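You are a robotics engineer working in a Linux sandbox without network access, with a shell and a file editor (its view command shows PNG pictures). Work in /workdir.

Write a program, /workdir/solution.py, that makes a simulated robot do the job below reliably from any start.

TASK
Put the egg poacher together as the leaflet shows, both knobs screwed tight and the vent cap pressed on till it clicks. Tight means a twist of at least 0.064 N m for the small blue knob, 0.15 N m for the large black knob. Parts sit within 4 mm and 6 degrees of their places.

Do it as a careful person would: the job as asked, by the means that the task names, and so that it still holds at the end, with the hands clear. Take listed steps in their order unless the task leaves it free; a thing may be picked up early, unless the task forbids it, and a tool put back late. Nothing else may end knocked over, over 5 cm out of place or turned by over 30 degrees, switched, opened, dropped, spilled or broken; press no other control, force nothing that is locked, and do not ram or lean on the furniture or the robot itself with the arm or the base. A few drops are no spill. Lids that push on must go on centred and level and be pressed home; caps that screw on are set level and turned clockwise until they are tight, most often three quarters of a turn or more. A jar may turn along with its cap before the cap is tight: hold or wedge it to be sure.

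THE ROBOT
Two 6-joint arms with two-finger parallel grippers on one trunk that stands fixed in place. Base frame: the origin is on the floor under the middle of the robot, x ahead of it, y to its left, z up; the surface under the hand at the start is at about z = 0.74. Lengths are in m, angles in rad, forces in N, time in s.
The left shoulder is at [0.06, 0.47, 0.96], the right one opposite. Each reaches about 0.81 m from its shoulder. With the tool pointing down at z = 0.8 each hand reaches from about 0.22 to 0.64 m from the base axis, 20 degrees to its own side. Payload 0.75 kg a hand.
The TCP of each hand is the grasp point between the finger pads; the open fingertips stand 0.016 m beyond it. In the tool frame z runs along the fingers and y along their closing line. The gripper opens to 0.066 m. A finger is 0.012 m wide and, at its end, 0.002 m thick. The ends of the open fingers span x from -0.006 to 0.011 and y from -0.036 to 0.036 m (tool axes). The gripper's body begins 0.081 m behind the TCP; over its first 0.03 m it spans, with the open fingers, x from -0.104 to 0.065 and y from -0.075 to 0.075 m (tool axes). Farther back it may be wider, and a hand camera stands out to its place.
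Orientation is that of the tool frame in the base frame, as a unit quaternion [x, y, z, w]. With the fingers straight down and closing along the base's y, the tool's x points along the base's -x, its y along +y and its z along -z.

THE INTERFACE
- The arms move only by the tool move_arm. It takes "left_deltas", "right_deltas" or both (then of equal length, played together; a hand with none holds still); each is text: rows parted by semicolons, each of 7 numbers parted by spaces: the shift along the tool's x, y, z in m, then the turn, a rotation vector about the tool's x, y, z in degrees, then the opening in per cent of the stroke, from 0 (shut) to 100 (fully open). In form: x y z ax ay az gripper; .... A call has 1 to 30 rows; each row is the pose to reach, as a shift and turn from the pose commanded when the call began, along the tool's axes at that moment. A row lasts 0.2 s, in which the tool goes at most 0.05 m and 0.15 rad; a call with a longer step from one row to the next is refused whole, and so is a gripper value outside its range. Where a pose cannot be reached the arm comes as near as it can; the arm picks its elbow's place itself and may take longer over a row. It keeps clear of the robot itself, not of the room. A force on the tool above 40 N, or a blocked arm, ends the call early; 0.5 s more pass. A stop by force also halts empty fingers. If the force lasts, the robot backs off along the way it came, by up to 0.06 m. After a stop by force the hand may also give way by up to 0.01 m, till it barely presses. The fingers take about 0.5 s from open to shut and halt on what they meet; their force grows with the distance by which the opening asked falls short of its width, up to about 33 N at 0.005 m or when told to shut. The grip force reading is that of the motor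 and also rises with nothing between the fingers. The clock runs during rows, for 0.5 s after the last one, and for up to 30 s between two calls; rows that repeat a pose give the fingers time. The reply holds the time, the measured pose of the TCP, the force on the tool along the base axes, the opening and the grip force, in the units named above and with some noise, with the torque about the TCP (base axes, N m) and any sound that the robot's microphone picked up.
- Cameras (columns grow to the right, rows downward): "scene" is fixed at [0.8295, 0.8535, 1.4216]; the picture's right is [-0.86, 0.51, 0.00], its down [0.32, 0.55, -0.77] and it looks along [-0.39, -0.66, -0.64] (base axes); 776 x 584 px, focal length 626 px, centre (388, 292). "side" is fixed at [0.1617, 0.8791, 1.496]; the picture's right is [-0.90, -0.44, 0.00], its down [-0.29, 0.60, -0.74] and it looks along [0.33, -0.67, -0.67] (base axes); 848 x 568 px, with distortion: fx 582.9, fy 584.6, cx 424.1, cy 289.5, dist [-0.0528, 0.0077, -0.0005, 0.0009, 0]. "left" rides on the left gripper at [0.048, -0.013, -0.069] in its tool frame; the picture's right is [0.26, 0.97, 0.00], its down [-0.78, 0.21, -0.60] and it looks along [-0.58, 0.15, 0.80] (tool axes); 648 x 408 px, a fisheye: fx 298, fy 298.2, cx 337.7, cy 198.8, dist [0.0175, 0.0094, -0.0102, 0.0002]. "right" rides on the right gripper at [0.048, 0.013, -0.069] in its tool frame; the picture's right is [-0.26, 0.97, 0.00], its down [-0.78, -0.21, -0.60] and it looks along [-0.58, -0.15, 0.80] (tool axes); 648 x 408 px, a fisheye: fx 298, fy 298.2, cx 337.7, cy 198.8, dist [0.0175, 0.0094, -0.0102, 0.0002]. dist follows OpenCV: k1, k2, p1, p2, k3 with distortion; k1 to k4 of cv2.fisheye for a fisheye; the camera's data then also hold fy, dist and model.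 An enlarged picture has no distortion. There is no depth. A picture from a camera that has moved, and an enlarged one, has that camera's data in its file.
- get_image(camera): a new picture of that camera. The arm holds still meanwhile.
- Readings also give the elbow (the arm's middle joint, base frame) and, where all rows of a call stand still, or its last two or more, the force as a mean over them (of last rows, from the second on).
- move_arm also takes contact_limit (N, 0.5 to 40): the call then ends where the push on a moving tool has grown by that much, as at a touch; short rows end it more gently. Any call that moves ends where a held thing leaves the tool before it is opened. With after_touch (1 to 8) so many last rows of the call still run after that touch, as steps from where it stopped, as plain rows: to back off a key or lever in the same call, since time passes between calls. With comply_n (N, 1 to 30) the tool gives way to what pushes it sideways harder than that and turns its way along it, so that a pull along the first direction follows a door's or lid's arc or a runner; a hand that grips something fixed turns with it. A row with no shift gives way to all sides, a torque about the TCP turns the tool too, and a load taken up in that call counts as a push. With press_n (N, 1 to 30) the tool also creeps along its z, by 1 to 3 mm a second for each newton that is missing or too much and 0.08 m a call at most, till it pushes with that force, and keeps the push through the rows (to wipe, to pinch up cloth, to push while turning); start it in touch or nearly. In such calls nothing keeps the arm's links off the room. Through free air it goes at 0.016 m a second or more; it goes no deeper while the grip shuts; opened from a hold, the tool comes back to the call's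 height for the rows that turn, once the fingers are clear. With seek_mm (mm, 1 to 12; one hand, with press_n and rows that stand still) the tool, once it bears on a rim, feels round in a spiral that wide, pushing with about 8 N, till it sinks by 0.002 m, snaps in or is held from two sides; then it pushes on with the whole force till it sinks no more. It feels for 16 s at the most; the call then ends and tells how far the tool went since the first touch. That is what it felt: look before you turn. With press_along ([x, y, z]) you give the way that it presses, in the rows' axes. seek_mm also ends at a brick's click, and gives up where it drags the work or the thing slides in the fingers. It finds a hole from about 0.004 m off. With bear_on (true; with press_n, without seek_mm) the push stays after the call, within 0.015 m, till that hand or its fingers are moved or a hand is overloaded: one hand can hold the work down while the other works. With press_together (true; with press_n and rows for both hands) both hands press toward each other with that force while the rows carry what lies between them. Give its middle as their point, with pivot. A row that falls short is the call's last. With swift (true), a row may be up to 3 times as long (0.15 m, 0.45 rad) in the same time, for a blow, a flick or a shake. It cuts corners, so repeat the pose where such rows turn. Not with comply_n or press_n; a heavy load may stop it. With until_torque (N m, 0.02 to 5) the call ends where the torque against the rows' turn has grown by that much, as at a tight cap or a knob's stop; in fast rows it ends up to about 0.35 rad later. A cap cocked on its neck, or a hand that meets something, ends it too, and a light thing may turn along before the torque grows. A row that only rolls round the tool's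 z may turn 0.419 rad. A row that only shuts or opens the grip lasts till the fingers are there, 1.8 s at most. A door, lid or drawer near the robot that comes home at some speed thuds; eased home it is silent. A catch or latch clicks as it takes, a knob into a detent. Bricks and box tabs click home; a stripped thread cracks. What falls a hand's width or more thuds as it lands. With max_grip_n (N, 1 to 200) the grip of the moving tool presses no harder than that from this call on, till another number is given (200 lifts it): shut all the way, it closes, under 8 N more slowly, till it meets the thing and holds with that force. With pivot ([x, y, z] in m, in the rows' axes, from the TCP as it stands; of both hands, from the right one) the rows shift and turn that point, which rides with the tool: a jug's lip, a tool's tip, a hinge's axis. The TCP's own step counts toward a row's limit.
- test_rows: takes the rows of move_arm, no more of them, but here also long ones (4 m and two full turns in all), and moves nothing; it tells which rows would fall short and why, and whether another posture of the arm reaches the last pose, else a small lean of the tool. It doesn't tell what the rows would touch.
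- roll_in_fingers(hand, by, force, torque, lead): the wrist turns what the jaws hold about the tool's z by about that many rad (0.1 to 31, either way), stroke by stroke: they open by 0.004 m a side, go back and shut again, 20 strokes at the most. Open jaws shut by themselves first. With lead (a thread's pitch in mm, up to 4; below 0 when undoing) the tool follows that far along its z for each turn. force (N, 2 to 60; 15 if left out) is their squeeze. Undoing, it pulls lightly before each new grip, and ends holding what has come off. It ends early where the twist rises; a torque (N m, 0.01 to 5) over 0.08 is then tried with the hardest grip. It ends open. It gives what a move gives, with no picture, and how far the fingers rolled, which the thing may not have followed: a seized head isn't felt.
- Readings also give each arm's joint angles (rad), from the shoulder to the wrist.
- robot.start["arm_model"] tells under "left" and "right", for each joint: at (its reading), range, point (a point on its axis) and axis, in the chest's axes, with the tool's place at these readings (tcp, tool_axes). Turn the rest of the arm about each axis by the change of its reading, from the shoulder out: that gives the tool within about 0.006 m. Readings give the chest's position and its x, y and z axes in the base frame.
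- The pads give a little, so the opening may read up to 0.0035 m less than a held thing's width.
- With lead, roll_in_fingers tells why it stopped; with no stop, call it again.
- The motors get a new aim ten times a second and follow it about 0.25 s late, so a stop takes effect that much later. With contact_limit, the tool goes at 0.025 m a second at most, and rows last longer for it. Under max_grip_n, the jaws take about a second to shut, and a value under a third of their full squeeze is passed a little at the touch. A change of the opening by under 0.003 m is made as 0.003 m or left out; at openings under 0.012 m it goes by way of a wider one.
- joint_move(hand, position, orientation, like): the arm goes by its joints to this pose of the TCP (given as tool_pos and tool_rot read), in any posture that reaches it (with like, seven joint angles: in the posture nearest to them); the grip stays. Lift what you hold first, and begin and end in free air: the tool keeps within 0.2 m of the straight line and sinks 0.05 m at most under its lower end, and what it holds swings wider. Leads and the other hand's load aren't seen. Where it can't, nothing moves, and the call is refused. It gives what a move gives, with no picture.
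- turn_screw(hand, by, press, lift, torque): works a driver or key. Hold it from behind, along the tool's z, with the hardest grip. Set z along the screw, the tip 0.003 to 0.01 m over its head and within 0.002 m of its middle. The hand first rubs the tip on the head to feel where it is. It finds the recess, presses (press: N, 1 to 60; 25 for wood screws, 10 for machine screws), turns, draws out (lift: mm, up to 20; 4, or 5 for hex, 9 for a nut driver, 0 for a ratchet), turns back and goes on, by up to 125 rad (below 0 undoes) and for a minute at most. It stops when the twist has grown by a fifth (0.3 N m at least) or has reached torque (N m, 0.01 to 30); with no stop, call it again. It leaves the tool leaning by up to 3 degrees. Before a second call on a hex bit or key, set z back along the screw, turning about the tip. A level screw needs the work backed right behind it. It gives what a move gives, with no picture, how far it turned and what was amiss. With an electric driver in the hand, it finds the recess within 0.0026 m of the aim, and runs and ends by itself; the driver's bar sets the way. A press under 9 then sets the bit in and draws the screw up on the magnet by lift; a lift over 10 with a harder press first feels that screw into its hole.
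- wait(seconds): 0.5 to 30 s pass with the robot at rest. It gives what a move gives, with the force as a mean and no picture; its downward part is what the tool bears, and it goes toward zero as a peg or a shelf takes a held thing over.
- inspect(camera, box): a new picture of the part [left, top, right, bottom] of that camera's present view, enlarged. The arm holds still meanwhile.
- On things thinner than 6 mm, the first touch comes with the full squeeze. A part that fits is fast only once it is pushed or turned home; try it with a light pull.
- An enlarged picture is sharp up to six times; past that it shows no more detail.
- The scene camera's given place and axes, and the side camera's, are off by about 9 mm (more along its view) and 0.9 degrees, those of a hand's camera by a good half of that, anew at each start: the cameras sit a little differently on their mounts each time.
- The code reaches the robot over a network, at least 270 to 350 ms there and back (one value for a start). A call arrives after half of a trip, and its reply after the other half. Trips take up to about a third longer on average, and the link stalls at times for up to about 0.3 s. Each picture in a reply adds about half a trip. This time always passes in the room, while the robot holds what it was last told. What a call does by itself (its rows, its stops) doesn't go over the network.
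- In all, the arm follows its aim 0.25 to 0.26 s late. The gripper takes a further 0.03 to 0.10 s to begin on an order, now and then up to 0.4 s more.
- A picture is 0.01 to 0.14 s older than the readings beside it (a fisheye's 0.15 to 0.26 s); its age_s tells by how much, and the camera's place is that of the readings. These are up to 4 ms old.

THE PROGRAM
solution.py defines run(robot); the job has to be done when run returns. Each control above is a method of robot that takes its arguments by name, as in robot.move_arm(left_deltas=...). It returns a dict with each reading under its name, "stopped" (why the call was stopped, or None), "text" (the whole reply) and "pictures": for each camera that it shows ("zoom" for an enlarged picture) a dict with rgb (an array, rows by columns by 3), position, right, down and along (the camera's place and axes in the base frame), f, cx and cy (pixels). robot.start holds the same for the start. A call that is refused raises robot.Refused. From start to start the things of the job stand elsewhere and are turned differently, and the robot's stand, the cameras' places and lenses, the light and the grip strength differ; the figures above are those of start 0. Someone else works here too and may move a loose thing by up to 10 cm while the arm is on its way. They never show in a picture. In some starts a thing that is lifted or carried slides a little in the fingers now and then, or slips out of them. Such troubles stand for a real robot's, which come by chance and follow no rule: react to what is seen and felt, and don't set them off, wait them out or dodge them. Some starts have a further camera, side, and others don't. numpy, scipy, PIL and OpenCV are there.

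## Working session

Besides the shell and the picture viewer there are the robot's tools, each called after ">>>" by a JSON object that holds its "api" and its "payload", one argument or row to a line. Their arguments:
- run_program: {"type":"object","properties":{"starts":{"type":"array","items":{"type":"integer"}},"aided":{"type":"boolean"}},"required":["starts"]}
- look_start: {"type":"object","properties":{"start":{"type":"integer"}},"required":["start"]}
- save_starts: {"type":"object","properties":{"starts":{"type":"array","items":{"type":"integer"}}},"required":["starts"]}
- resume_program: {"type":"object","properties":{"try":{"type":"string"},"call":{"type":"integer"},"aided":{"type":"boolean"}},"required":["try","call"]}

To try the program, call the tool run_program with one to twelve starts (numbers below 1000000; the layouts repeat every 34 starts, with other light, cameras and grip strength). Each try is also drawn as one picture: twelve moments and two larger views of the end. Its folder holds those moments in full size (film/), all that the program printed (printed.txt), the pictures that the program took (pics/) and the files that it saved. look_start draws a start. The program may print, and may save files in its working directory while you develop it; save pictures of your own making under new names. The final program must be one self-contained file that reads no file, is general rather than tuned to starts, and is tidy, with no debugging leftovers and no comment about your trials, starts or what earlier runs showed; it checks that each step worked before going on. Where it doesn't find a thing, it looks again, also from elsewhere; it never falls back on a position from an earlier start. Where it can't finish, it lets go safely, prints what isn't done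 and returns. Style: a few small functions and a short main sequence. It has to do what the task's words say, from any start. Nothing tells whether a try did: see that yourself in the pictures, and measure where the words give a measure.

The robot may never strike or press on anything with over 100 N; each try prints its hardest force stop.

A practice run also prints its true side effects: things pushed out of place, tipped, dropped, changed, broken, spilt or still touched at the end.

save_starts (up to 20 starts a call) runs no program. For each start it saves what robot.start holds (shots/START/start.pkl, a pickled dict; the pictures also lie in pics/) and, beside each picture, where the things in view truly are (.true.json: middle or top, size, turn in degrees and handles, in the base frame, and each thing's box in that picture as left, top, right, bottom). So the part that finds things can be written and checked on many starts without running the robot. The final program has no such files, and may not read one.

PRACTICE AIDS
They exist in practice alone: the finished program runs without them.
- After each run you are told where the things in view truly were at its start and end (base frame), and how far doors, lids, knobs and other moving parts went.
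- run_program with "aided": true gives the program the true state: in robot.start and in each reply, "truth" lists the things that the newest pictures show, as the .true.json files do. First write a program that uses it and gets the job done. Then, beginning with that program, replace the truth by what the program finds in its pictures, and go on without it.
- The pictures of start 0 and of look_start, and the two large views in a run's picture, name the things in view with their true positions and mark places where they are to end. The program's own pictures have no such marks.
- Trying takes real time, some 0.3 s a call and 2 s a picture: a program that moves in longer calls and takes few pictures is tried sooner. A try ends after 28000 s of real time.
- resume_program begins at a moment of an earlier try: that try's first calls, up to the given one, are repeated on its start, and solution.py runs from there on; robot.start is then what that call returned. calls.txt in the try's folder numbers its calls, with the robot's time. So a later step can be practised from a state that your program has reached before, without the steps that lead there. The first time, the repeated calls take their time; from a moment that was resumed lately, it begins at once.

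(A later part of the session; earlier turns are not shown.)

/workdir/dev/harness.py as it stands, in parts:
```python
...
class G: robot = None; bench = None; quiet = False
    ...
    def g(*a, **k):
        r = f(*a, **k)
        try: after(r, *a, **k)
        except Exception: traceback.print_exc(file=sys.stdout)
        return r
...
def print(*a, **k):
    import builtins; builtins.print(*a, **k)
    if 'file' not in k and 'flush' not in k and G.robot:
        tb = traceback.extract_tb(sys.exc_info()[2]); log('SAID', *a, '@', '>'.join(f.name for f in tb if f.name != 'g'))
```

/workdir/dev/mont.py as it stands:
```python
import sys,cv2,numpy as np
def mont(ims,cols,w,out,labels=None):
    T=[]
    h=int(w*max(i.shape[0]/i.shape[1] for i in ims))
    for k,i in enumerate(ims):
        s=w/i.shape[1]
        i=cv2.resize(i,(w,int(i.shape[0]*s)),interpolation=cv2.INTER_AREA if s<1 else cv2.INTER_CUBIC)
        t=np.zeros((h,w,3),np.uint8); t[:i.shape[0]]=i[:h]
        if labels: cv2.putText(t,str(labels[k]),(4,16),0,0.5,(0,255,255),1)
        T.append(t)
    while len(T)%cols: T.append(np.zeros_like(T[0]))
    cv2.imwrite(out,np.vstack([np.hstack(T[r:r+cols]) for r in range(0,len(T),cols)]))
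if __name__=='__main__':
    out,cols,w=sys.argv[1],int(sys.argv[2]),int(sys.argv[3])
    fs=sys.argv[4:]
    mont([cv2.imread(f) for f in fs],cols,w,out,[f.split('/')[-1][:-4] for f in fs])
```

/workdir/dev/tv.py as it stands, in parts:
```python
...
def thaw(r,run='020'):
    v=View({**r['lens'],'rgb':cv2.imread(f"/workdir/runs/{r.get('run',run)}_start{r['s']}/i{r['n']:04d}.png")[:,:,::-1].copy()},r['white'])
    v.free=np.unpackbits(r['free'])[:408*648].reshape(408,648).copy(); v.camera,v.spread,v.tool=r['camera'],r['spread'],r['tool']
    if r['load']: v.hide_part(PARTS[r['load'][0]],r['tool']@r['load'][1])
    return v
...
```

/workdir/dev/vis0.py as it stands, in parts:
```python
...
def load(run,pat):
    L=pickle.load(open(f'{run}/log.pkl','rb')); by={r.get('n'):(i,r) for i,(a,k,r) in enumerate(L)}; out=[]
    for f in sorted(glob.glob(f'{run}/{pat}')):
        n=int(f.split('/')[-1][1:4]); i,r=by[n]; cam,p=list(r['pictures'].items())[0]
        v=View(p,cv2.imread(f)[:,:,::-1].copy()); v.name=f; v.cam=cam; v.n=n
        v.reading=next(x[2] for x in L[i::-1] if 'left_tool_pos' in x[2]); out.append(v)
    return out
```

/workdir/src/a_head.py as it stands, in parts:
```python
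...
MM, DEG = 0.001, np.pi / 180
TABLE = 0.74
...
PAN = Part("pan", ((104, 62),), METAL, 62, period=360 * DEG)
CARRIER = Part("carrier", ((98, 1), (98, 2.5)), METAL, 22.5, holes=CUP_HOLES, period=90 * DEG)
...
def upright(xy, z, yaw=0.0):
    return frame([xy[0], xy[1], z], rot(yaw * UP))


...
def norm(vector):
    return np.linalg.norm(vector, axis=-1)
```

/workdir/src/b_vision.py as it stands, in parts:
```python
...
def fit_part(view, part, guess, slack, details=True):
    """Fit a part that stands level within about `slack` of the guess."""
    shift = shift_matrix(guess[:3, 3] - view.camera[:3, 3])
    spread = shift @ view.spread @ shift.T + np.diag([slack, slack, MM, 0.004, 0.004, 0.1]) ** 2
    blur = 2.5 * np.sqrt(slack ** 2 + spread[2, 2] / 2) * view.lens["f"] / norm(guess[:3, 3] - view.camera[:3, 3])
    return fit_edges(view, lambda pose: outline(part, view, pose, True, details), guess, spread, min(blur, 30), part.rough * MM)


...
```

```bash
cd /tmp; export OMP_NUM_THREADS=1; cat > p1.py <<'E'
import sys; sys.path.insert(0,'/workdir/dev')
from tv import *
import dataclasses, core
rp=dataclasses.replace
R=pickle.load(open('/tmp/panviews.pkl','rb')); S=[]
for r in R:
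    T=r['things']
    if not T['carrier'] or T['carrier'][0][2,3]<TABLE+.04 or T['carrier'][0][2,3]>TABLE+.05: continue
    v=thaw(r)
    for c in T['cup']:
        if norm(c[:2,3]-T['pan'][0][:2,3])<.07 and c[2,3]<TABLE+.03: pass
    f=fit_part(v,CARRIER,T['carrier'][0],4*MM)
    if f.match>.4 and f.shown>.25: S.append((r,v,T['pan'][0][:3,3]+f.pose[:3,3]-T['carrier'][0][:3,3]))
print(len(S))
def test(name,part,slack=4*MM):
    out=[]
    for r,v,p in S:
        for d in np.array([[5,3],[-3,-5]])*MM:
            f=fit_part(v,part,upright(p[:2]+d,TABLE),slack); out.append([f.match,f.shown,norm(f.xy-p[:2])*1000,(f.pose[2,3]-p[2])*1000])
    out=np.array(out); g=out[:,1]>.3
    print(name,'n',g.sum(),'m',(np.percentile(out[g,0],[2,10,50])*100).round(),'e',np.percentile(out[g,2],[50,90,98,100]),'z',np.percentile(out[g,3],[2,50,98]),flush=True)
if __name__=='__main__':
  test('old',PAN)
  for col in ((1.6,0,-1.6,0),(1.2,0,-1.6,0),(1.6,0,-1,.3),(1.6,0,-1.3,0)): test(str(col),rp(PAN,colour=col))
  for rings in (((104,56),(104,62)),((104,50),(104,62)),((104,46),(104,62)),((91,0),(104,50),(104,62))): test(str(rings),rp(PAN,rings=rings))
  test('inner',rp(PAN,holes=((0,0,100.2,62,62,(0,0,0,.6)),)))
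  test('rough',rp(PAN,rough=1.5))
E
python3 p1.py
```

```text
151
old n 279 m [30. 45. 82.] e [0.9 2.  4.9 8.6] z [-2.4  0.4  2. ]
(1.6, 0, -1.6, 0) n 279 m [45. 67. 85.] e [0.9 1.6 3.2 8.6] z [-1.   0.5  2.1]
(1.2, 0, -1.6, 0) n 284 m [19. 30. 54.] e [1.2 3.5 4.9 6.4] z [-2.6  0.4  1.9]
(1.6, 0, -1, 0.3) n 281 m [31. 45. 80.] e [0.9 2.1 5.7 8.7] z [-2.2  0.4  2. ]
(1.6, 0, -1.3, 0) n 279 m [38. 64. 84.] e [0.9 1.7 5.  8.6] z [-2.1  0.5  2.1]
((104, 56), (104, 62)) n 284 m [31. 48. 80.] e [0.9 1.9 5.7 8.6] z [-2.5  0.5  2. ]
((104, 50), (104, 62)) n 283 m [29. 50. 80.] e [0.9 1.9 6.2 8.6] z [-2.6  0.4  2. ]
((104, 46), (104, 62)) n 284 m [28. 49. 79.] e [0.9 1.9 6.3 8.6] z [-2.6  0.4  2. ]
((91, 0), (104, 50), (104, 62)) n 283 m [29. 50. 80.] e [0.9 1.9 6.2 8.6] z [-2.6  0.4  2. ]
inner n 288 m [29. 46. 59.] e [0.8 1.6 3.  8.4] z [-1.5  0.5  1.9]
rough n 276 m [44. 53. 75.] e [0.9 1.9 6.1 9.1] z [-2.1  0.6  2.2]
```

```bash
cd /workdir; ls; wc src/*; cat src/a_head.py src/b_vision.py
```

```text
dev
pics
runs
shots
solution.py
src
start0
  138   600  4131 src/a_head.py
  305  2140 15636 src/b_vision.py
  324  1976 16576 src/c_arm.py
  258  1359 10741 src/d_bench.py
  218  1400 10027 src/e_handling.py
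  391  1952 15386 src/f_task.py
   18    61   596 src/g_run.py
 1652  9488 73093 total
"""Assemble the egg poacher as its leaflet shows.

The pan is drawn to where both hands can work upright. Every part is found and
steered by the hand cameras, which calibrate the arms on the large round parts.
Lengths are in m, except in the part tables, which are in mm.
"""
from dataclasses import dataclass

import cv2
import numpy as np
from scipy.ndimage import gaussian_filter1d, maximum_filter1d
from scipy.spatial.transform import Rotation

MM, DEG = 0.001, np.pi / 180
TABLE = 0.74
AREA = np.array([[0.17, -0.85], [0.83, 0.85]])
UP = np.array([0.0, 0.0, 1.0])
DOWN = np.diag([-1.0, 1.0, -1.0])
STROKE = 0.066

# Contrasts across an outline: weights of the steps in red, green and blue, and of the step's size.
METAL, RIM, BOSS, PALE = (1.6, 0, -1, 0), (1.6, 0, -1.6, 0), (2, -2, 0, 0), (0.1, 0.3, 0.7, 0)
DARK, BLACK = (-0.33, -0.33, -0.33, 0), (0.6, -0.3, -1.2, 0)
YELLOW, RED, BLUE = (0.6, 0.2, -0.8, 0), (0.9, -0.5, -0.4, 0), (-1.3, 0, 1.3, 0)


@dataclass(frozen=True, eq=False)
class Part:
    """A round part: rings of (radius, height), a colour contrast that marks it, and details.

    Holes and discs are (x, y, radius, low, high, colour); lobes make an outline rough.
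    """
    name: str
    rings: tuple
    colour: tuple
    height: float
    count: int = 1
    holes: tuple = ()
    discs: tuple = ()
    period: float = 0
    rough: float = 0

    @property
    def radius(self):
        return max(r for r, _ in self.rings) * MM

    @property
    def waist(self):
        return np.mean([z for r, z in self.rings if r * MM == self.radius]) * MM


CUP_HOLES = tuple((56 * np.cos(a), 56 * np.sin(a), 32, 0, 2.5, METAL) for a in np.arange(45, 360, 90) * DEG)
LID_BOSSES = ((0, 0, 7, 54, 54, BOSS), (56, 0, 10, 48.5, 48.5, BOSS))
PAN = Part("pan", ((104, 62),), METAL, 62, period=360 * DEG)
CARRIER = Part("carrier", ((98, 1), (98, 2.5)), METAL, 22.5, holes=CUP_HOLES, period=90 * DEG)
LID = Part("lid", ((104, 10.5),), RIM, 62, discs=LID_BOSSES, period=360 * DEG)
CUP = Part("cup", ((17, 0), (25, 8), (35, 26), (35, 29)), YELLOW, 49, count=4,
           holes=((0, 0, 28.4, 29, 29, PALE),), period=360 * DEG)
COLLAR = Part("collar", ((25, 0), (25, 7.3), (24.3, 8)), BLACK, 8)
BLUE_KNOB = Part("blue knob", ((8.5, 0), (11.6, 7), (11.6, 18.7), (9.8, 21)), BLUE, 21, rough=0.7)
BLACK_KNOB = Part("black knob", ((11, 0), (17.1, 14), (17.1, 26.5), (14.9, 29)), BLACK, 29, rough=0.8)
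CAP = Part("vent cap", ((9, 0), (9, 15), (6.8, 16.8)), RED, 17)
VENT = Part("vent", ((10, 48.5),), BOSS, 56.5)
LARGE = (PAN, CARRIER, LID)
SMALL = (CUP, COLLAR, BLUE_KNOB, BLACK_KNOB, CAP)


class Failure(Exception):
    """A step that could not be done."""


# ---------------------------------------------------------------- geometry

def rot(vector):
    return cv2.Rodrigues(np.asarray(vector, float))[0]


def rotvec(matrix):
    return Rotation.from_matrix(matrix).as_rotvec()


def frame(position, axes=np.eye(3)):
    pose = np.eye(4)
    pose[:3, :3], pose[:3, 3] = axes, position
    return pose


def upright(xy, z, yaw=0.0):
    return frame([xy[0], xy[1], z], rot(yaw * UP))


def lifted(pose, height):
    return frame(pose[:3, 3] + height * UP, pose[:3, :3])


def backed(pose, distance):
    return pose @ frame(-distance * UP)


def inverse(pose):
    return frame(-pose[:3, :3].T @ pose[:3, 3], pose[:3, :3].T)


def apply(pose, points):
    return points @ pose[:3, :3].T + pose[:3, 3]


def nudged(pose, twist):
    return frame(pose[:3, 3] + twist[:3], rot(twist[3:]) @ pose[:3, :3])


def twist_between(pose, goal):
    return np.r_[goal[:3, 3] - pose[:3, 3], rotvec(goal[:3, :3] @ pose[:3, :3].T)]


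def shift_matrix(lever):
    """Maps a twist to the same motion about a point that lies `lever` away."""
    matrix = np.eye(6)
    matrix[:3, 3:] = np.cross(lever, np.eye(3))
    return matrix


def heading(angle):
    return np.stack([np.cos(angle), np.sin(angle), 0 * angle], -1)


def bearing(vector):
    return np.arctan2(vector[1], vector[0])


def wrap(angle, period=2 * np.pi):
    return (angle + period / 2) % period - period / 2


def norm(vector):
    return np.linalg.norm(vector, axis=-1)


# ---------------------------------------------------------------- vision

YAWS = np.arange(0, 360, 3) * DEG


class View:
    """A hand-camera picture with its colours scaled so that the table is white."""

    def __init__(self, picture, white):
        self.lens = picture
        self.rgb = cv2.GaussianBlur(picture["rgb"].astype(np.float32), (0, 0), 0.8) / white
        self.free = (cv2.blur(picture["rgb"], (5, 5)).max(2) > 8).astype(np.uint8)
        self.free = cv2.erode(self.free, np.ones((7, 7)), borderValue=0)
        self.camera = np.eye(4)
        self.spread = np.zeros((6, 6))

    def pixels(self, points):
        lens, ray = self.lens, apply(inverse(self.camera), points)
        off_axis = np.hypot(ray[..., 0], ray[..., 1]) + 1e-12
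        angle = np.minimum(np.arctan2(off_axis, ray[..., 2]), 1.5)
        scale = angle * np.polyval([*lens["dist"][::-1], 1], angle ** 2) / off_axis
        return ray[..., :2] * scale[..., None] * [lens["f"], lens["fy"]] + [lens["cx"] - 0.5, lens["cy"] - 0.5]

    def sample(self, pixels, image=None):
        image = self.rgb if image is None else image
        return cv2.remap(image, pixels.astype(np.float32), None, cv2.INTER_LINEAR)

    def colours(self, points):
        """The colours at a table of points, and which of them show."""
        pixels = self.pixels(points)
        return self.sample(pixels), self.sample(pixels, self.free)

    def hide_part(self, part, pose):
        around = heading(np.arange(0, 360, 15) * DEG)
        rings = (*part.rings, (part.rings[-1][0], part.height))
        self.hide(apply(pose, np.vstack([r * around + z * UP for r, z in rings]) * MM))

    def hide(self, points, margin=5):
        """Ignore the part of the picture that the hull of these points covers."""
        hull = cv2.convexHull(self.pixels(points).round().astype(np.int32))
        cv2.fillConvexPoly(self.free, hull, 0)
        cv2.polylines(self.free, [hull], True, 0, 2 * margin)


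def circle_edges(rings, colour, eye, count, centre=(0, 0), hole=False):
    """Points, tangents and colours of the silhouette of stacked rings; the part lies to their left."""
    rings, centre = np.array(rings) * MM, np.r_[centre, 0] * MM
    out = heading(np.linspace(0, 2 * np.pi, count, endpoint=False))
    scale = eye[2] / (eye[2] - rings[:, 1])
    support = (rings[:, 0] + (out @ (centre - eye))[:, None]) * scale
    ring = rings[support.argmin(1) if hole else support.argmax(1)]
    points = centre + out * ring[:, :1] + UP * ring[:, 1:]
    return points, np.cross(UP, out) * (-1 if hole else 1), np.tile(colour, (count, 1))


def outline(part, view, pose, rings=True, details=True):
    """A part's edges as this view sees them, in the part's frame."""
    eye = apply(inverse(pose), view.camera[:3, 3])
    colour = DARK if part.colour is BLACK and pose[2, 3] > TABLE + 0.04 else part.colour
    edges = [circle_edges(part.rings, colour, eye, 120 if part in LARGE else 48)] * rings
    for x, y, r, low, high, colour in (part.holes + part.discs) * details:
        edges.append(circle_edges(((r, low), (r, high)), colour, eye, 28, (x, y), bool(part.holes)))
    return [np.vstack(column) for column in zip(*edges)]


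def edge_profiles(view, edges, pose, reach, grain=1.0):
    """Contrast across each edge point at offsets up to `reach` grains of so many px, and the offsets' Jacobian."""
    points, tangents = apply(pose, edges[0]), edges[1] @ pose[:3, :3].T
    at = view.pixels(points)
    along = view.pixels(points + 1e-5 * tangents) - at
    along /= norm(along)[:, None] + 1e-12
    normal = along[:, ::-1] * [-1, 1]
    slope = np.stack([((view.pixels(points + 1e-5 * axis) - at) * normal).sum(1) for axis in np.eye(3)], 1) / 1e-5
    jacobian = np.hstack([slope, np.cross(points - pose[:3, 3], slope)]) / grain
    line = at[:, None] + grain * np.arange(-reach - 1.5, reach + 1.6, 0.5)[:, None] * normal[:, None]
    rgb = np.mean([view.sample(line + grain * side * along[:, None]) for side in (-1.5, 0, 1.5)], 0)
    step = rgb[:, :-6] - rgb[:, 6:]
    contrast = (np.dstack([step, norm(step)]) * edges[2][:, None]).sum(2)
    free = view.sample(line, view.free)[:, 3:-3] > 0
    return contrast * free, jacobian, free[:, 2 * reach]


def search_twist(contrast, jacobian, start, spread, rng):
    """The twist within the prior that puts the most edge points on a contrast."""
    reach = contrast.shape[1] // 2
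    evidence = np.clip(contrast / 0.2, 0, 1)
    weight, rows = np.linalg.inv(spread), np.arange(len(jacobian))
    scatter = np.linalg.inv(weight + jacobian.T @ jacobian / len(rows) * (4 / reach) ** 2)
    best = np.zeros(6)
    for blur in reach * np.array([0.2, 0.14, 0.1, 0.07, 0.05, 0.03, 0.02]):
        table = gaussian_filter1d(maximum_filter1d(evidence, int(blur) + 1), blur / 2 + 0.5)
        table[:, [0, -1]] = 0
        trials = best + rng.standard_normal((600, 6)) @ np.linalg.cholesky(scatter).T
        column = np.clip(np.rint(2 * trials @ jacobian.T) + reach, 0, 2 * reach).astype(int)
        score = table[rows, column].sum(1) - ((trials + start) @ weight * (trials + start)).sum(1) / 2
        elite = trials[np.argsort(score)[-20:]]
        best, scatter = elite[-8:].mean(0), np.cov(elite.T) + 0.15 * scatter
    return best


@dataclass
class Fit:
    """Where a part was seen, how surely, and the share of its outline that showed and matched."""
    pose: np.ndarray
    spread: np.ndarray
    shown: float
    match: float
    distance: float

    @property
    def xy(self):
        return self.pose[:2, 3]

    @property
    def yaw(self):
        return bearing(self.pose[:, 0])

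    @property
    def quality(self):
        return self.match ** 2 * self.shown * 0.25 / max(self.distance, 0.25)


def fit_edges(view, model, guess, spread, reach, rough=0.0):
    """Fit model(pose) -> edges, which are true within `rough`, to the picture from a guess with this covariance."""
    pose, rng = guess, np.random.default_rng(0)
    grain = max(1, rough * view.lens["f"] / norm(guess[:3, 3] - view.camera[:3, 3]))
    reach = max(4, int(reach / grain))
    while reach > 3:
        contrast, jacobian, _ = edge_profiles(view, model(pose), pose, reach, grain)
        pose = nudged(pose, search_twist(contrast, jacobian, twist_between(guess, pose), spread, rng))
        reach //= 3
    weight, offsets = np.linalg.inv(spread), np.arange(-3, 3.1, 0.5)
    for softness in (1.5, 1.0, 0.7, 0.6):
        contrast, jacobian, shown = edge_profiles(view, model(pose), pose, 3, grain)
        peak = contrast[:, 1:-1].argmax(1) + 1
        before, top, after = (contrast[np.arange(len(peak)), peak + k] for k in (-1, 0, 1))
        miss = offsets[peak] + (after - before) / (4 * (2 * top - before - after) + 1e-9)
        found = (top > 0.05) & (top >= after) & (top >= before) & (before * after > 0)
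        miss = np.where(found, miss, 0)
        trust = found * np.clip(top / 0.15, 0, 1) / (1 + (miss / softness) ** 2) ** 2
        normal = jacobian.T * trust @ jacobian + weight
        pull = jacobian.T @ (trust * miss) - weight @ twist_between(guess, pose)
        pose = nudged(pose, np.linalg.solve(normal, pull))
    match = (trust * shown).sum() / (shown.sum() + 1e-9)
    return Fit(pose, np.linalg.inv(normal), shown.mean(), match, norm(pose[:3, 3] - view.camera[:3, 3]))


def fit_part(view, part, guess, slack, details=True):
    """Fit a part that stands level within about `slack` of the guess."""
    shift = shift_matrix(guess[:3, 3] - view.camera[:3, 3])
    spread = shift @ view.spread @ shift.T + np.diag([slack, slack, MM, 0.004, 0.004, 0.1]) ** 2
    blur = 2.5 * np.sqrt(slack ** 2 + spread[2, 2] / 2) * view.lens["f"] / norm(guess[:3, 3] - view.camera[:3, 3])
    return fit_edges(view, lambda pose: outline(part, view, pose, True, details), guess, spread, min(blur, 30), part.rough * MM)


def likeness(part, rgb):
    """How much each colour looks like the part (0 to 1)."""
    red, green, blue = np.moveaxis(np.log(rgb + 0.03), -1, 0)
    warmth, tint, light = red - blue, green - (red + blue) / 2, rgb.mean(-1)
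    metal = ((warmth + 0.02) / 0.08, (0.02 - tint) / 0.015)
    black = ((0.85 - light) / 0.3 + np.maximum(warmth, 0) / 0.2, (0.8 - abs(warmth)) / 0.3)
    tests = {
        PAN: metal, CARRIER: metal, COLLAR: black, BLACK_KNOB: black,
        CUP: ((green - blue) / 0.5, (warmth - 0.3) / 0.5),
        CAP: ((red - green - 0.1) / 0.5, -tint / 0.15),
        BLUE_KNOB: ((-warmth - 0.2) / 0.25, (light - 0.15) / 0.1),
        LID: (tint / 0.02, (0.4 - abs(warmth)) / 0.1)}
    return np.clip(np.minimum(*tests[part]), 0, 1)


def candidates(view, part, box, height):
    """Places in the box that a ring of the part's contrast surrounds."""
    cell = min(part.radius / 4, 4 * MM)
    span = int(1.5 * part.radius / cell)
    axes = [np.arange(low - span * cell, high + (span + 1) * cell, cell) for low, high in box.T]
    grid = np.stack(np.broadcast_arrays(*np.ix_(*axes), height + part.waist), -1)
    pixels = view.pixels(grid)
    level = view.rgb @ np.float32(METAL[:3]) * 4 if part in LARGE else likeness(part, view.rgb)
    slope = np.array(np.gradient(cv2.GaussianBlur(view.sample(pixels, level), (0, 0), 0.8)))
    slope *= cv2.erode(view.sample(pixels, view.free), np.ones((3, 3))) / (np.hypot(*slope) + 0.12)
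    offset = np.mgrid[-span:span + 1, -span:span + 1] * cell
    ring = np.exp(-((np.hypot(*offset) - part.radius) / (1.4 * cell)) ** 2)
    score = sum(cv2.filter2D(slope[k], -1, -offset[k] / part.radius * ring / ring.sum()) for k in (0, 1))
    score, grid = score[span:-span, span:-span], grid[span:-span, span:-span]
    peaks = (score == cv2.dilate(score, np.ones((span, span)))) & (score > 0.12) & (norm(grid - view.camera[:3, 3]) < 0.6)
    return grid[peaks][np.argsort(-score[peaks])][:part.count + 2, :2]


def filling(view, part, pose):
    """How well the colours inside the outline suit the part."""
    shares = (0.2, 0.93) if part is CARRIER else (0.5, 0.7)
    points = np.multiply.outer(shares, heading(np.arange(0, 360, 15) * DEG)) * part.radius + UP * part.waist
    rgb, free = view.colours(apply(pose, points))
    return (likeness(part, rgb) * free).sum() / (free.sum() + 1)


def spun(points):
    """The points at each of the trial yaws."""
    return np.array([points @ rot(-yaw * UP) for yaw in YAWS])


def detail_votes(view, part, origin):
    """For each yaw, how well the part's holes or discs lie on contrasts."""
    points, tangents, colours = outline(part, view, frame(origin), rings=False)
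    edges = np.vstack(spun(points)), np.vstack(spun(tangents)), np.tile(colours, (len(YAWS), 1))
    contrast, _, shown = edge_profiles(view, edges, frame(origin), 2)
    evidence = np.where(shown, np.clip(contrast.max(1) / 0.2, 0, 1) - 0.3, 0).reshape(len(YAWS), -1)
    return (evidence - np.median(evidence, 0)).mean(1) * 2


def handle_votes(view, origin):
    """For each yaw, how much the picture shows a grey bar, less blue than its sides, where the pan's handle would be."""
    axis = origin + spun(np.array([[x, 0, 40] for x in range(130, 240, 8)]) * MM)
    across = np.cross(heading(YAWS)[:, None], view.camera[:3, 3] - axis)
    across /= norm(across)[..., None]
    rgb, free = map(np.array, zip(*(view.colours(axis + offset * MM * across) for offset in (-5, 5, -19, 19))))
    blueness = np.log(rgb + 0.05) @ [-0.9, 0.3, 0.7]
    ridge = np.clip((blueness[2:] - blueness[:2]).min(0) / 0.08, -0.5, 1) - 0.25
    return (np.where(likeness(CUP, rgb[:2]).max(0) < 0.2, ridge, -0.5) * free.min(0)).mean(1)


def tab_votes(view, origin):
    """For each yaw, how well the picture suits a cup's tab there: steps at its sides, yellow beyond the flange."""
    eye = view.camera[:3, 3] - origin

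    def on_flange(spots):
        local = spun(np.array(spots) * MM)
        return eye + (local - eye) * (eye[2] - 29 * MM) / (eye[2] - local[..., 2:])

    profile = [(31.5, z) for z in range(30, 47, 4)] + [(30.5, 48), (32.5, 48)]
    sides = on_flange([[x, y, z] for y in (-9, 9) for x, z in profile])
    turn = max(norm(eye) / 6.3, 0.048) * UP
    (one, one_free), (other, other_free) = (view.colours(origin + sides @ rot(side * turn)) for side in (-1, 1))
    steps = np.clip(norm(one - other) / (0.075 * norm(one + other) + 0.02), 0, 1) - 0.25
    face = on_flange([[31.5, y, z] for y in np.arange(-7.5, 8, 2.5) for z in (39, 44, 48)])
    rgb, free = view.colours(origin + face)
    yellow = (norm(face[..., :2]) > 36.5 * MM) * (likeness(CUP, rgb) - 0.5)
    return (steps * one_free * other_free).mean(1) + (yellow * free).mean(1)


def yaw_votes(view, part, origin):
    if part in (CARRIER, LID):
        return detail_votes(view, part, origin)
    return tab_votes(view, origin) if part is CUP else handle_votes(view, origin)


def elected(votes):
    """The yaw that the votes point to."""
    smooth = gaussian_filter1d(votes, 1.5, mode="wrap")
    near = abs(wrap(YAWS - YAWS[smooth.argmax()])) < 20 * DEG
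    floor = 0.6 * smooth.max() + 0.4 * smooth[near].min()
    return bearing(near * np.maximum(smooth - floor, 0) @ heading(YAWS))


def find(view, part, box=AREA, height=TABLE, bare=True):
    """Well-matching fits of the part standing inside the box, best first. A bare part shows its own colour."""
    fits = []
    for xy in candidates(view, part, box, height):
        if bare and filling(view, part, upright(xy, height)) < 0.3:
            continue
        fit = fit_part(view, part, upright(xy, height), 8 * MM if part in LARGE else 4 * MM, part in SMALL)
        if part in (CARRIER, LID):
            yaw = elected(detail_votes(view, part, fit.pose[:3, 3]))
            fit = fit_part(view, part, upright(fit.xy, height, yaw), 3 * MM)
        fresh = all(norm(fit.xy - other.xy) > part.radius for other in fits)
        if fresh and fit.match > 0.25 and fit.shown > 0.45 and (not bare or filling(view, part, fit.pose) > 0.35):
            fits.append(fit)
    return sorted(fits, key=lambda fit: -fit.match)


def find_large(view):
    """The pan, carrier and lid as far as this view shows them clearly."""
    found = {}
    fits = [(part, fit) for part in LARGE for fit in find(view, part)[:1] if fit.match > 0.4]
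    for part, fit in sorted(fits, key=lambda pair: -pair[1].match):
        if all(norm(fit.xy - other.xy) > 0.16 for other in found.values()):
            found[part] = fit
    return found


def bare_table(view, points):
    """Which of these points show the table's own colour."""
    rgb, free = view.colours(points)
    red, green, blue = np.moveaxis(np.log(rgb + 0.03), -1, 0)
    return (abs(red - blue + 0.04) < 0.15) & (abs(green - (red + blue) / 2) < 0.04) & (green > -0.7) & (free > 0)


def finger_corners(opening, side, length):
    """A finger's cross-section at this distance behind its tip, in the tool frame."""
    tip = np.array([[-1.4, 0, 15.8], [8.4, 0, 15.8], [8.4, 1.9, 15.8], [-1.4, 1.9, 15.8]]) * MM
    taper = np.array([[-0.35, 0.093, -1], [0.2, 0.093, -1], [0.203, 0.425, -1], [-0.2, 0.425, -1]])
    return (tip + length * taper + [0, opening / 2, 0]) * [1, side, 1]


def finger_edges(opening):
    """The fingers' silhouette as the hand camera sees it."""
    points, tangents = [], []
    for side in (-1, 1):
        tip, root = finger_corners(opening, side, 0), finger_corners(opening, side, 0.03)
        for start, end, count in ((root[0], tip[0], 14), (tip[0], tip[1], 8), (tip[2], root[2], 14)):
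            points.append(np.linspace(start, end, count + 4)[2:-2])
            tangents.append(np.tile(side * (start - end) / norm(end - start), (count, 1)))
    return np.vstack(points), np.vstack(tangents), np.tile(DARK, (len(np.vstack(points)), 1))
```

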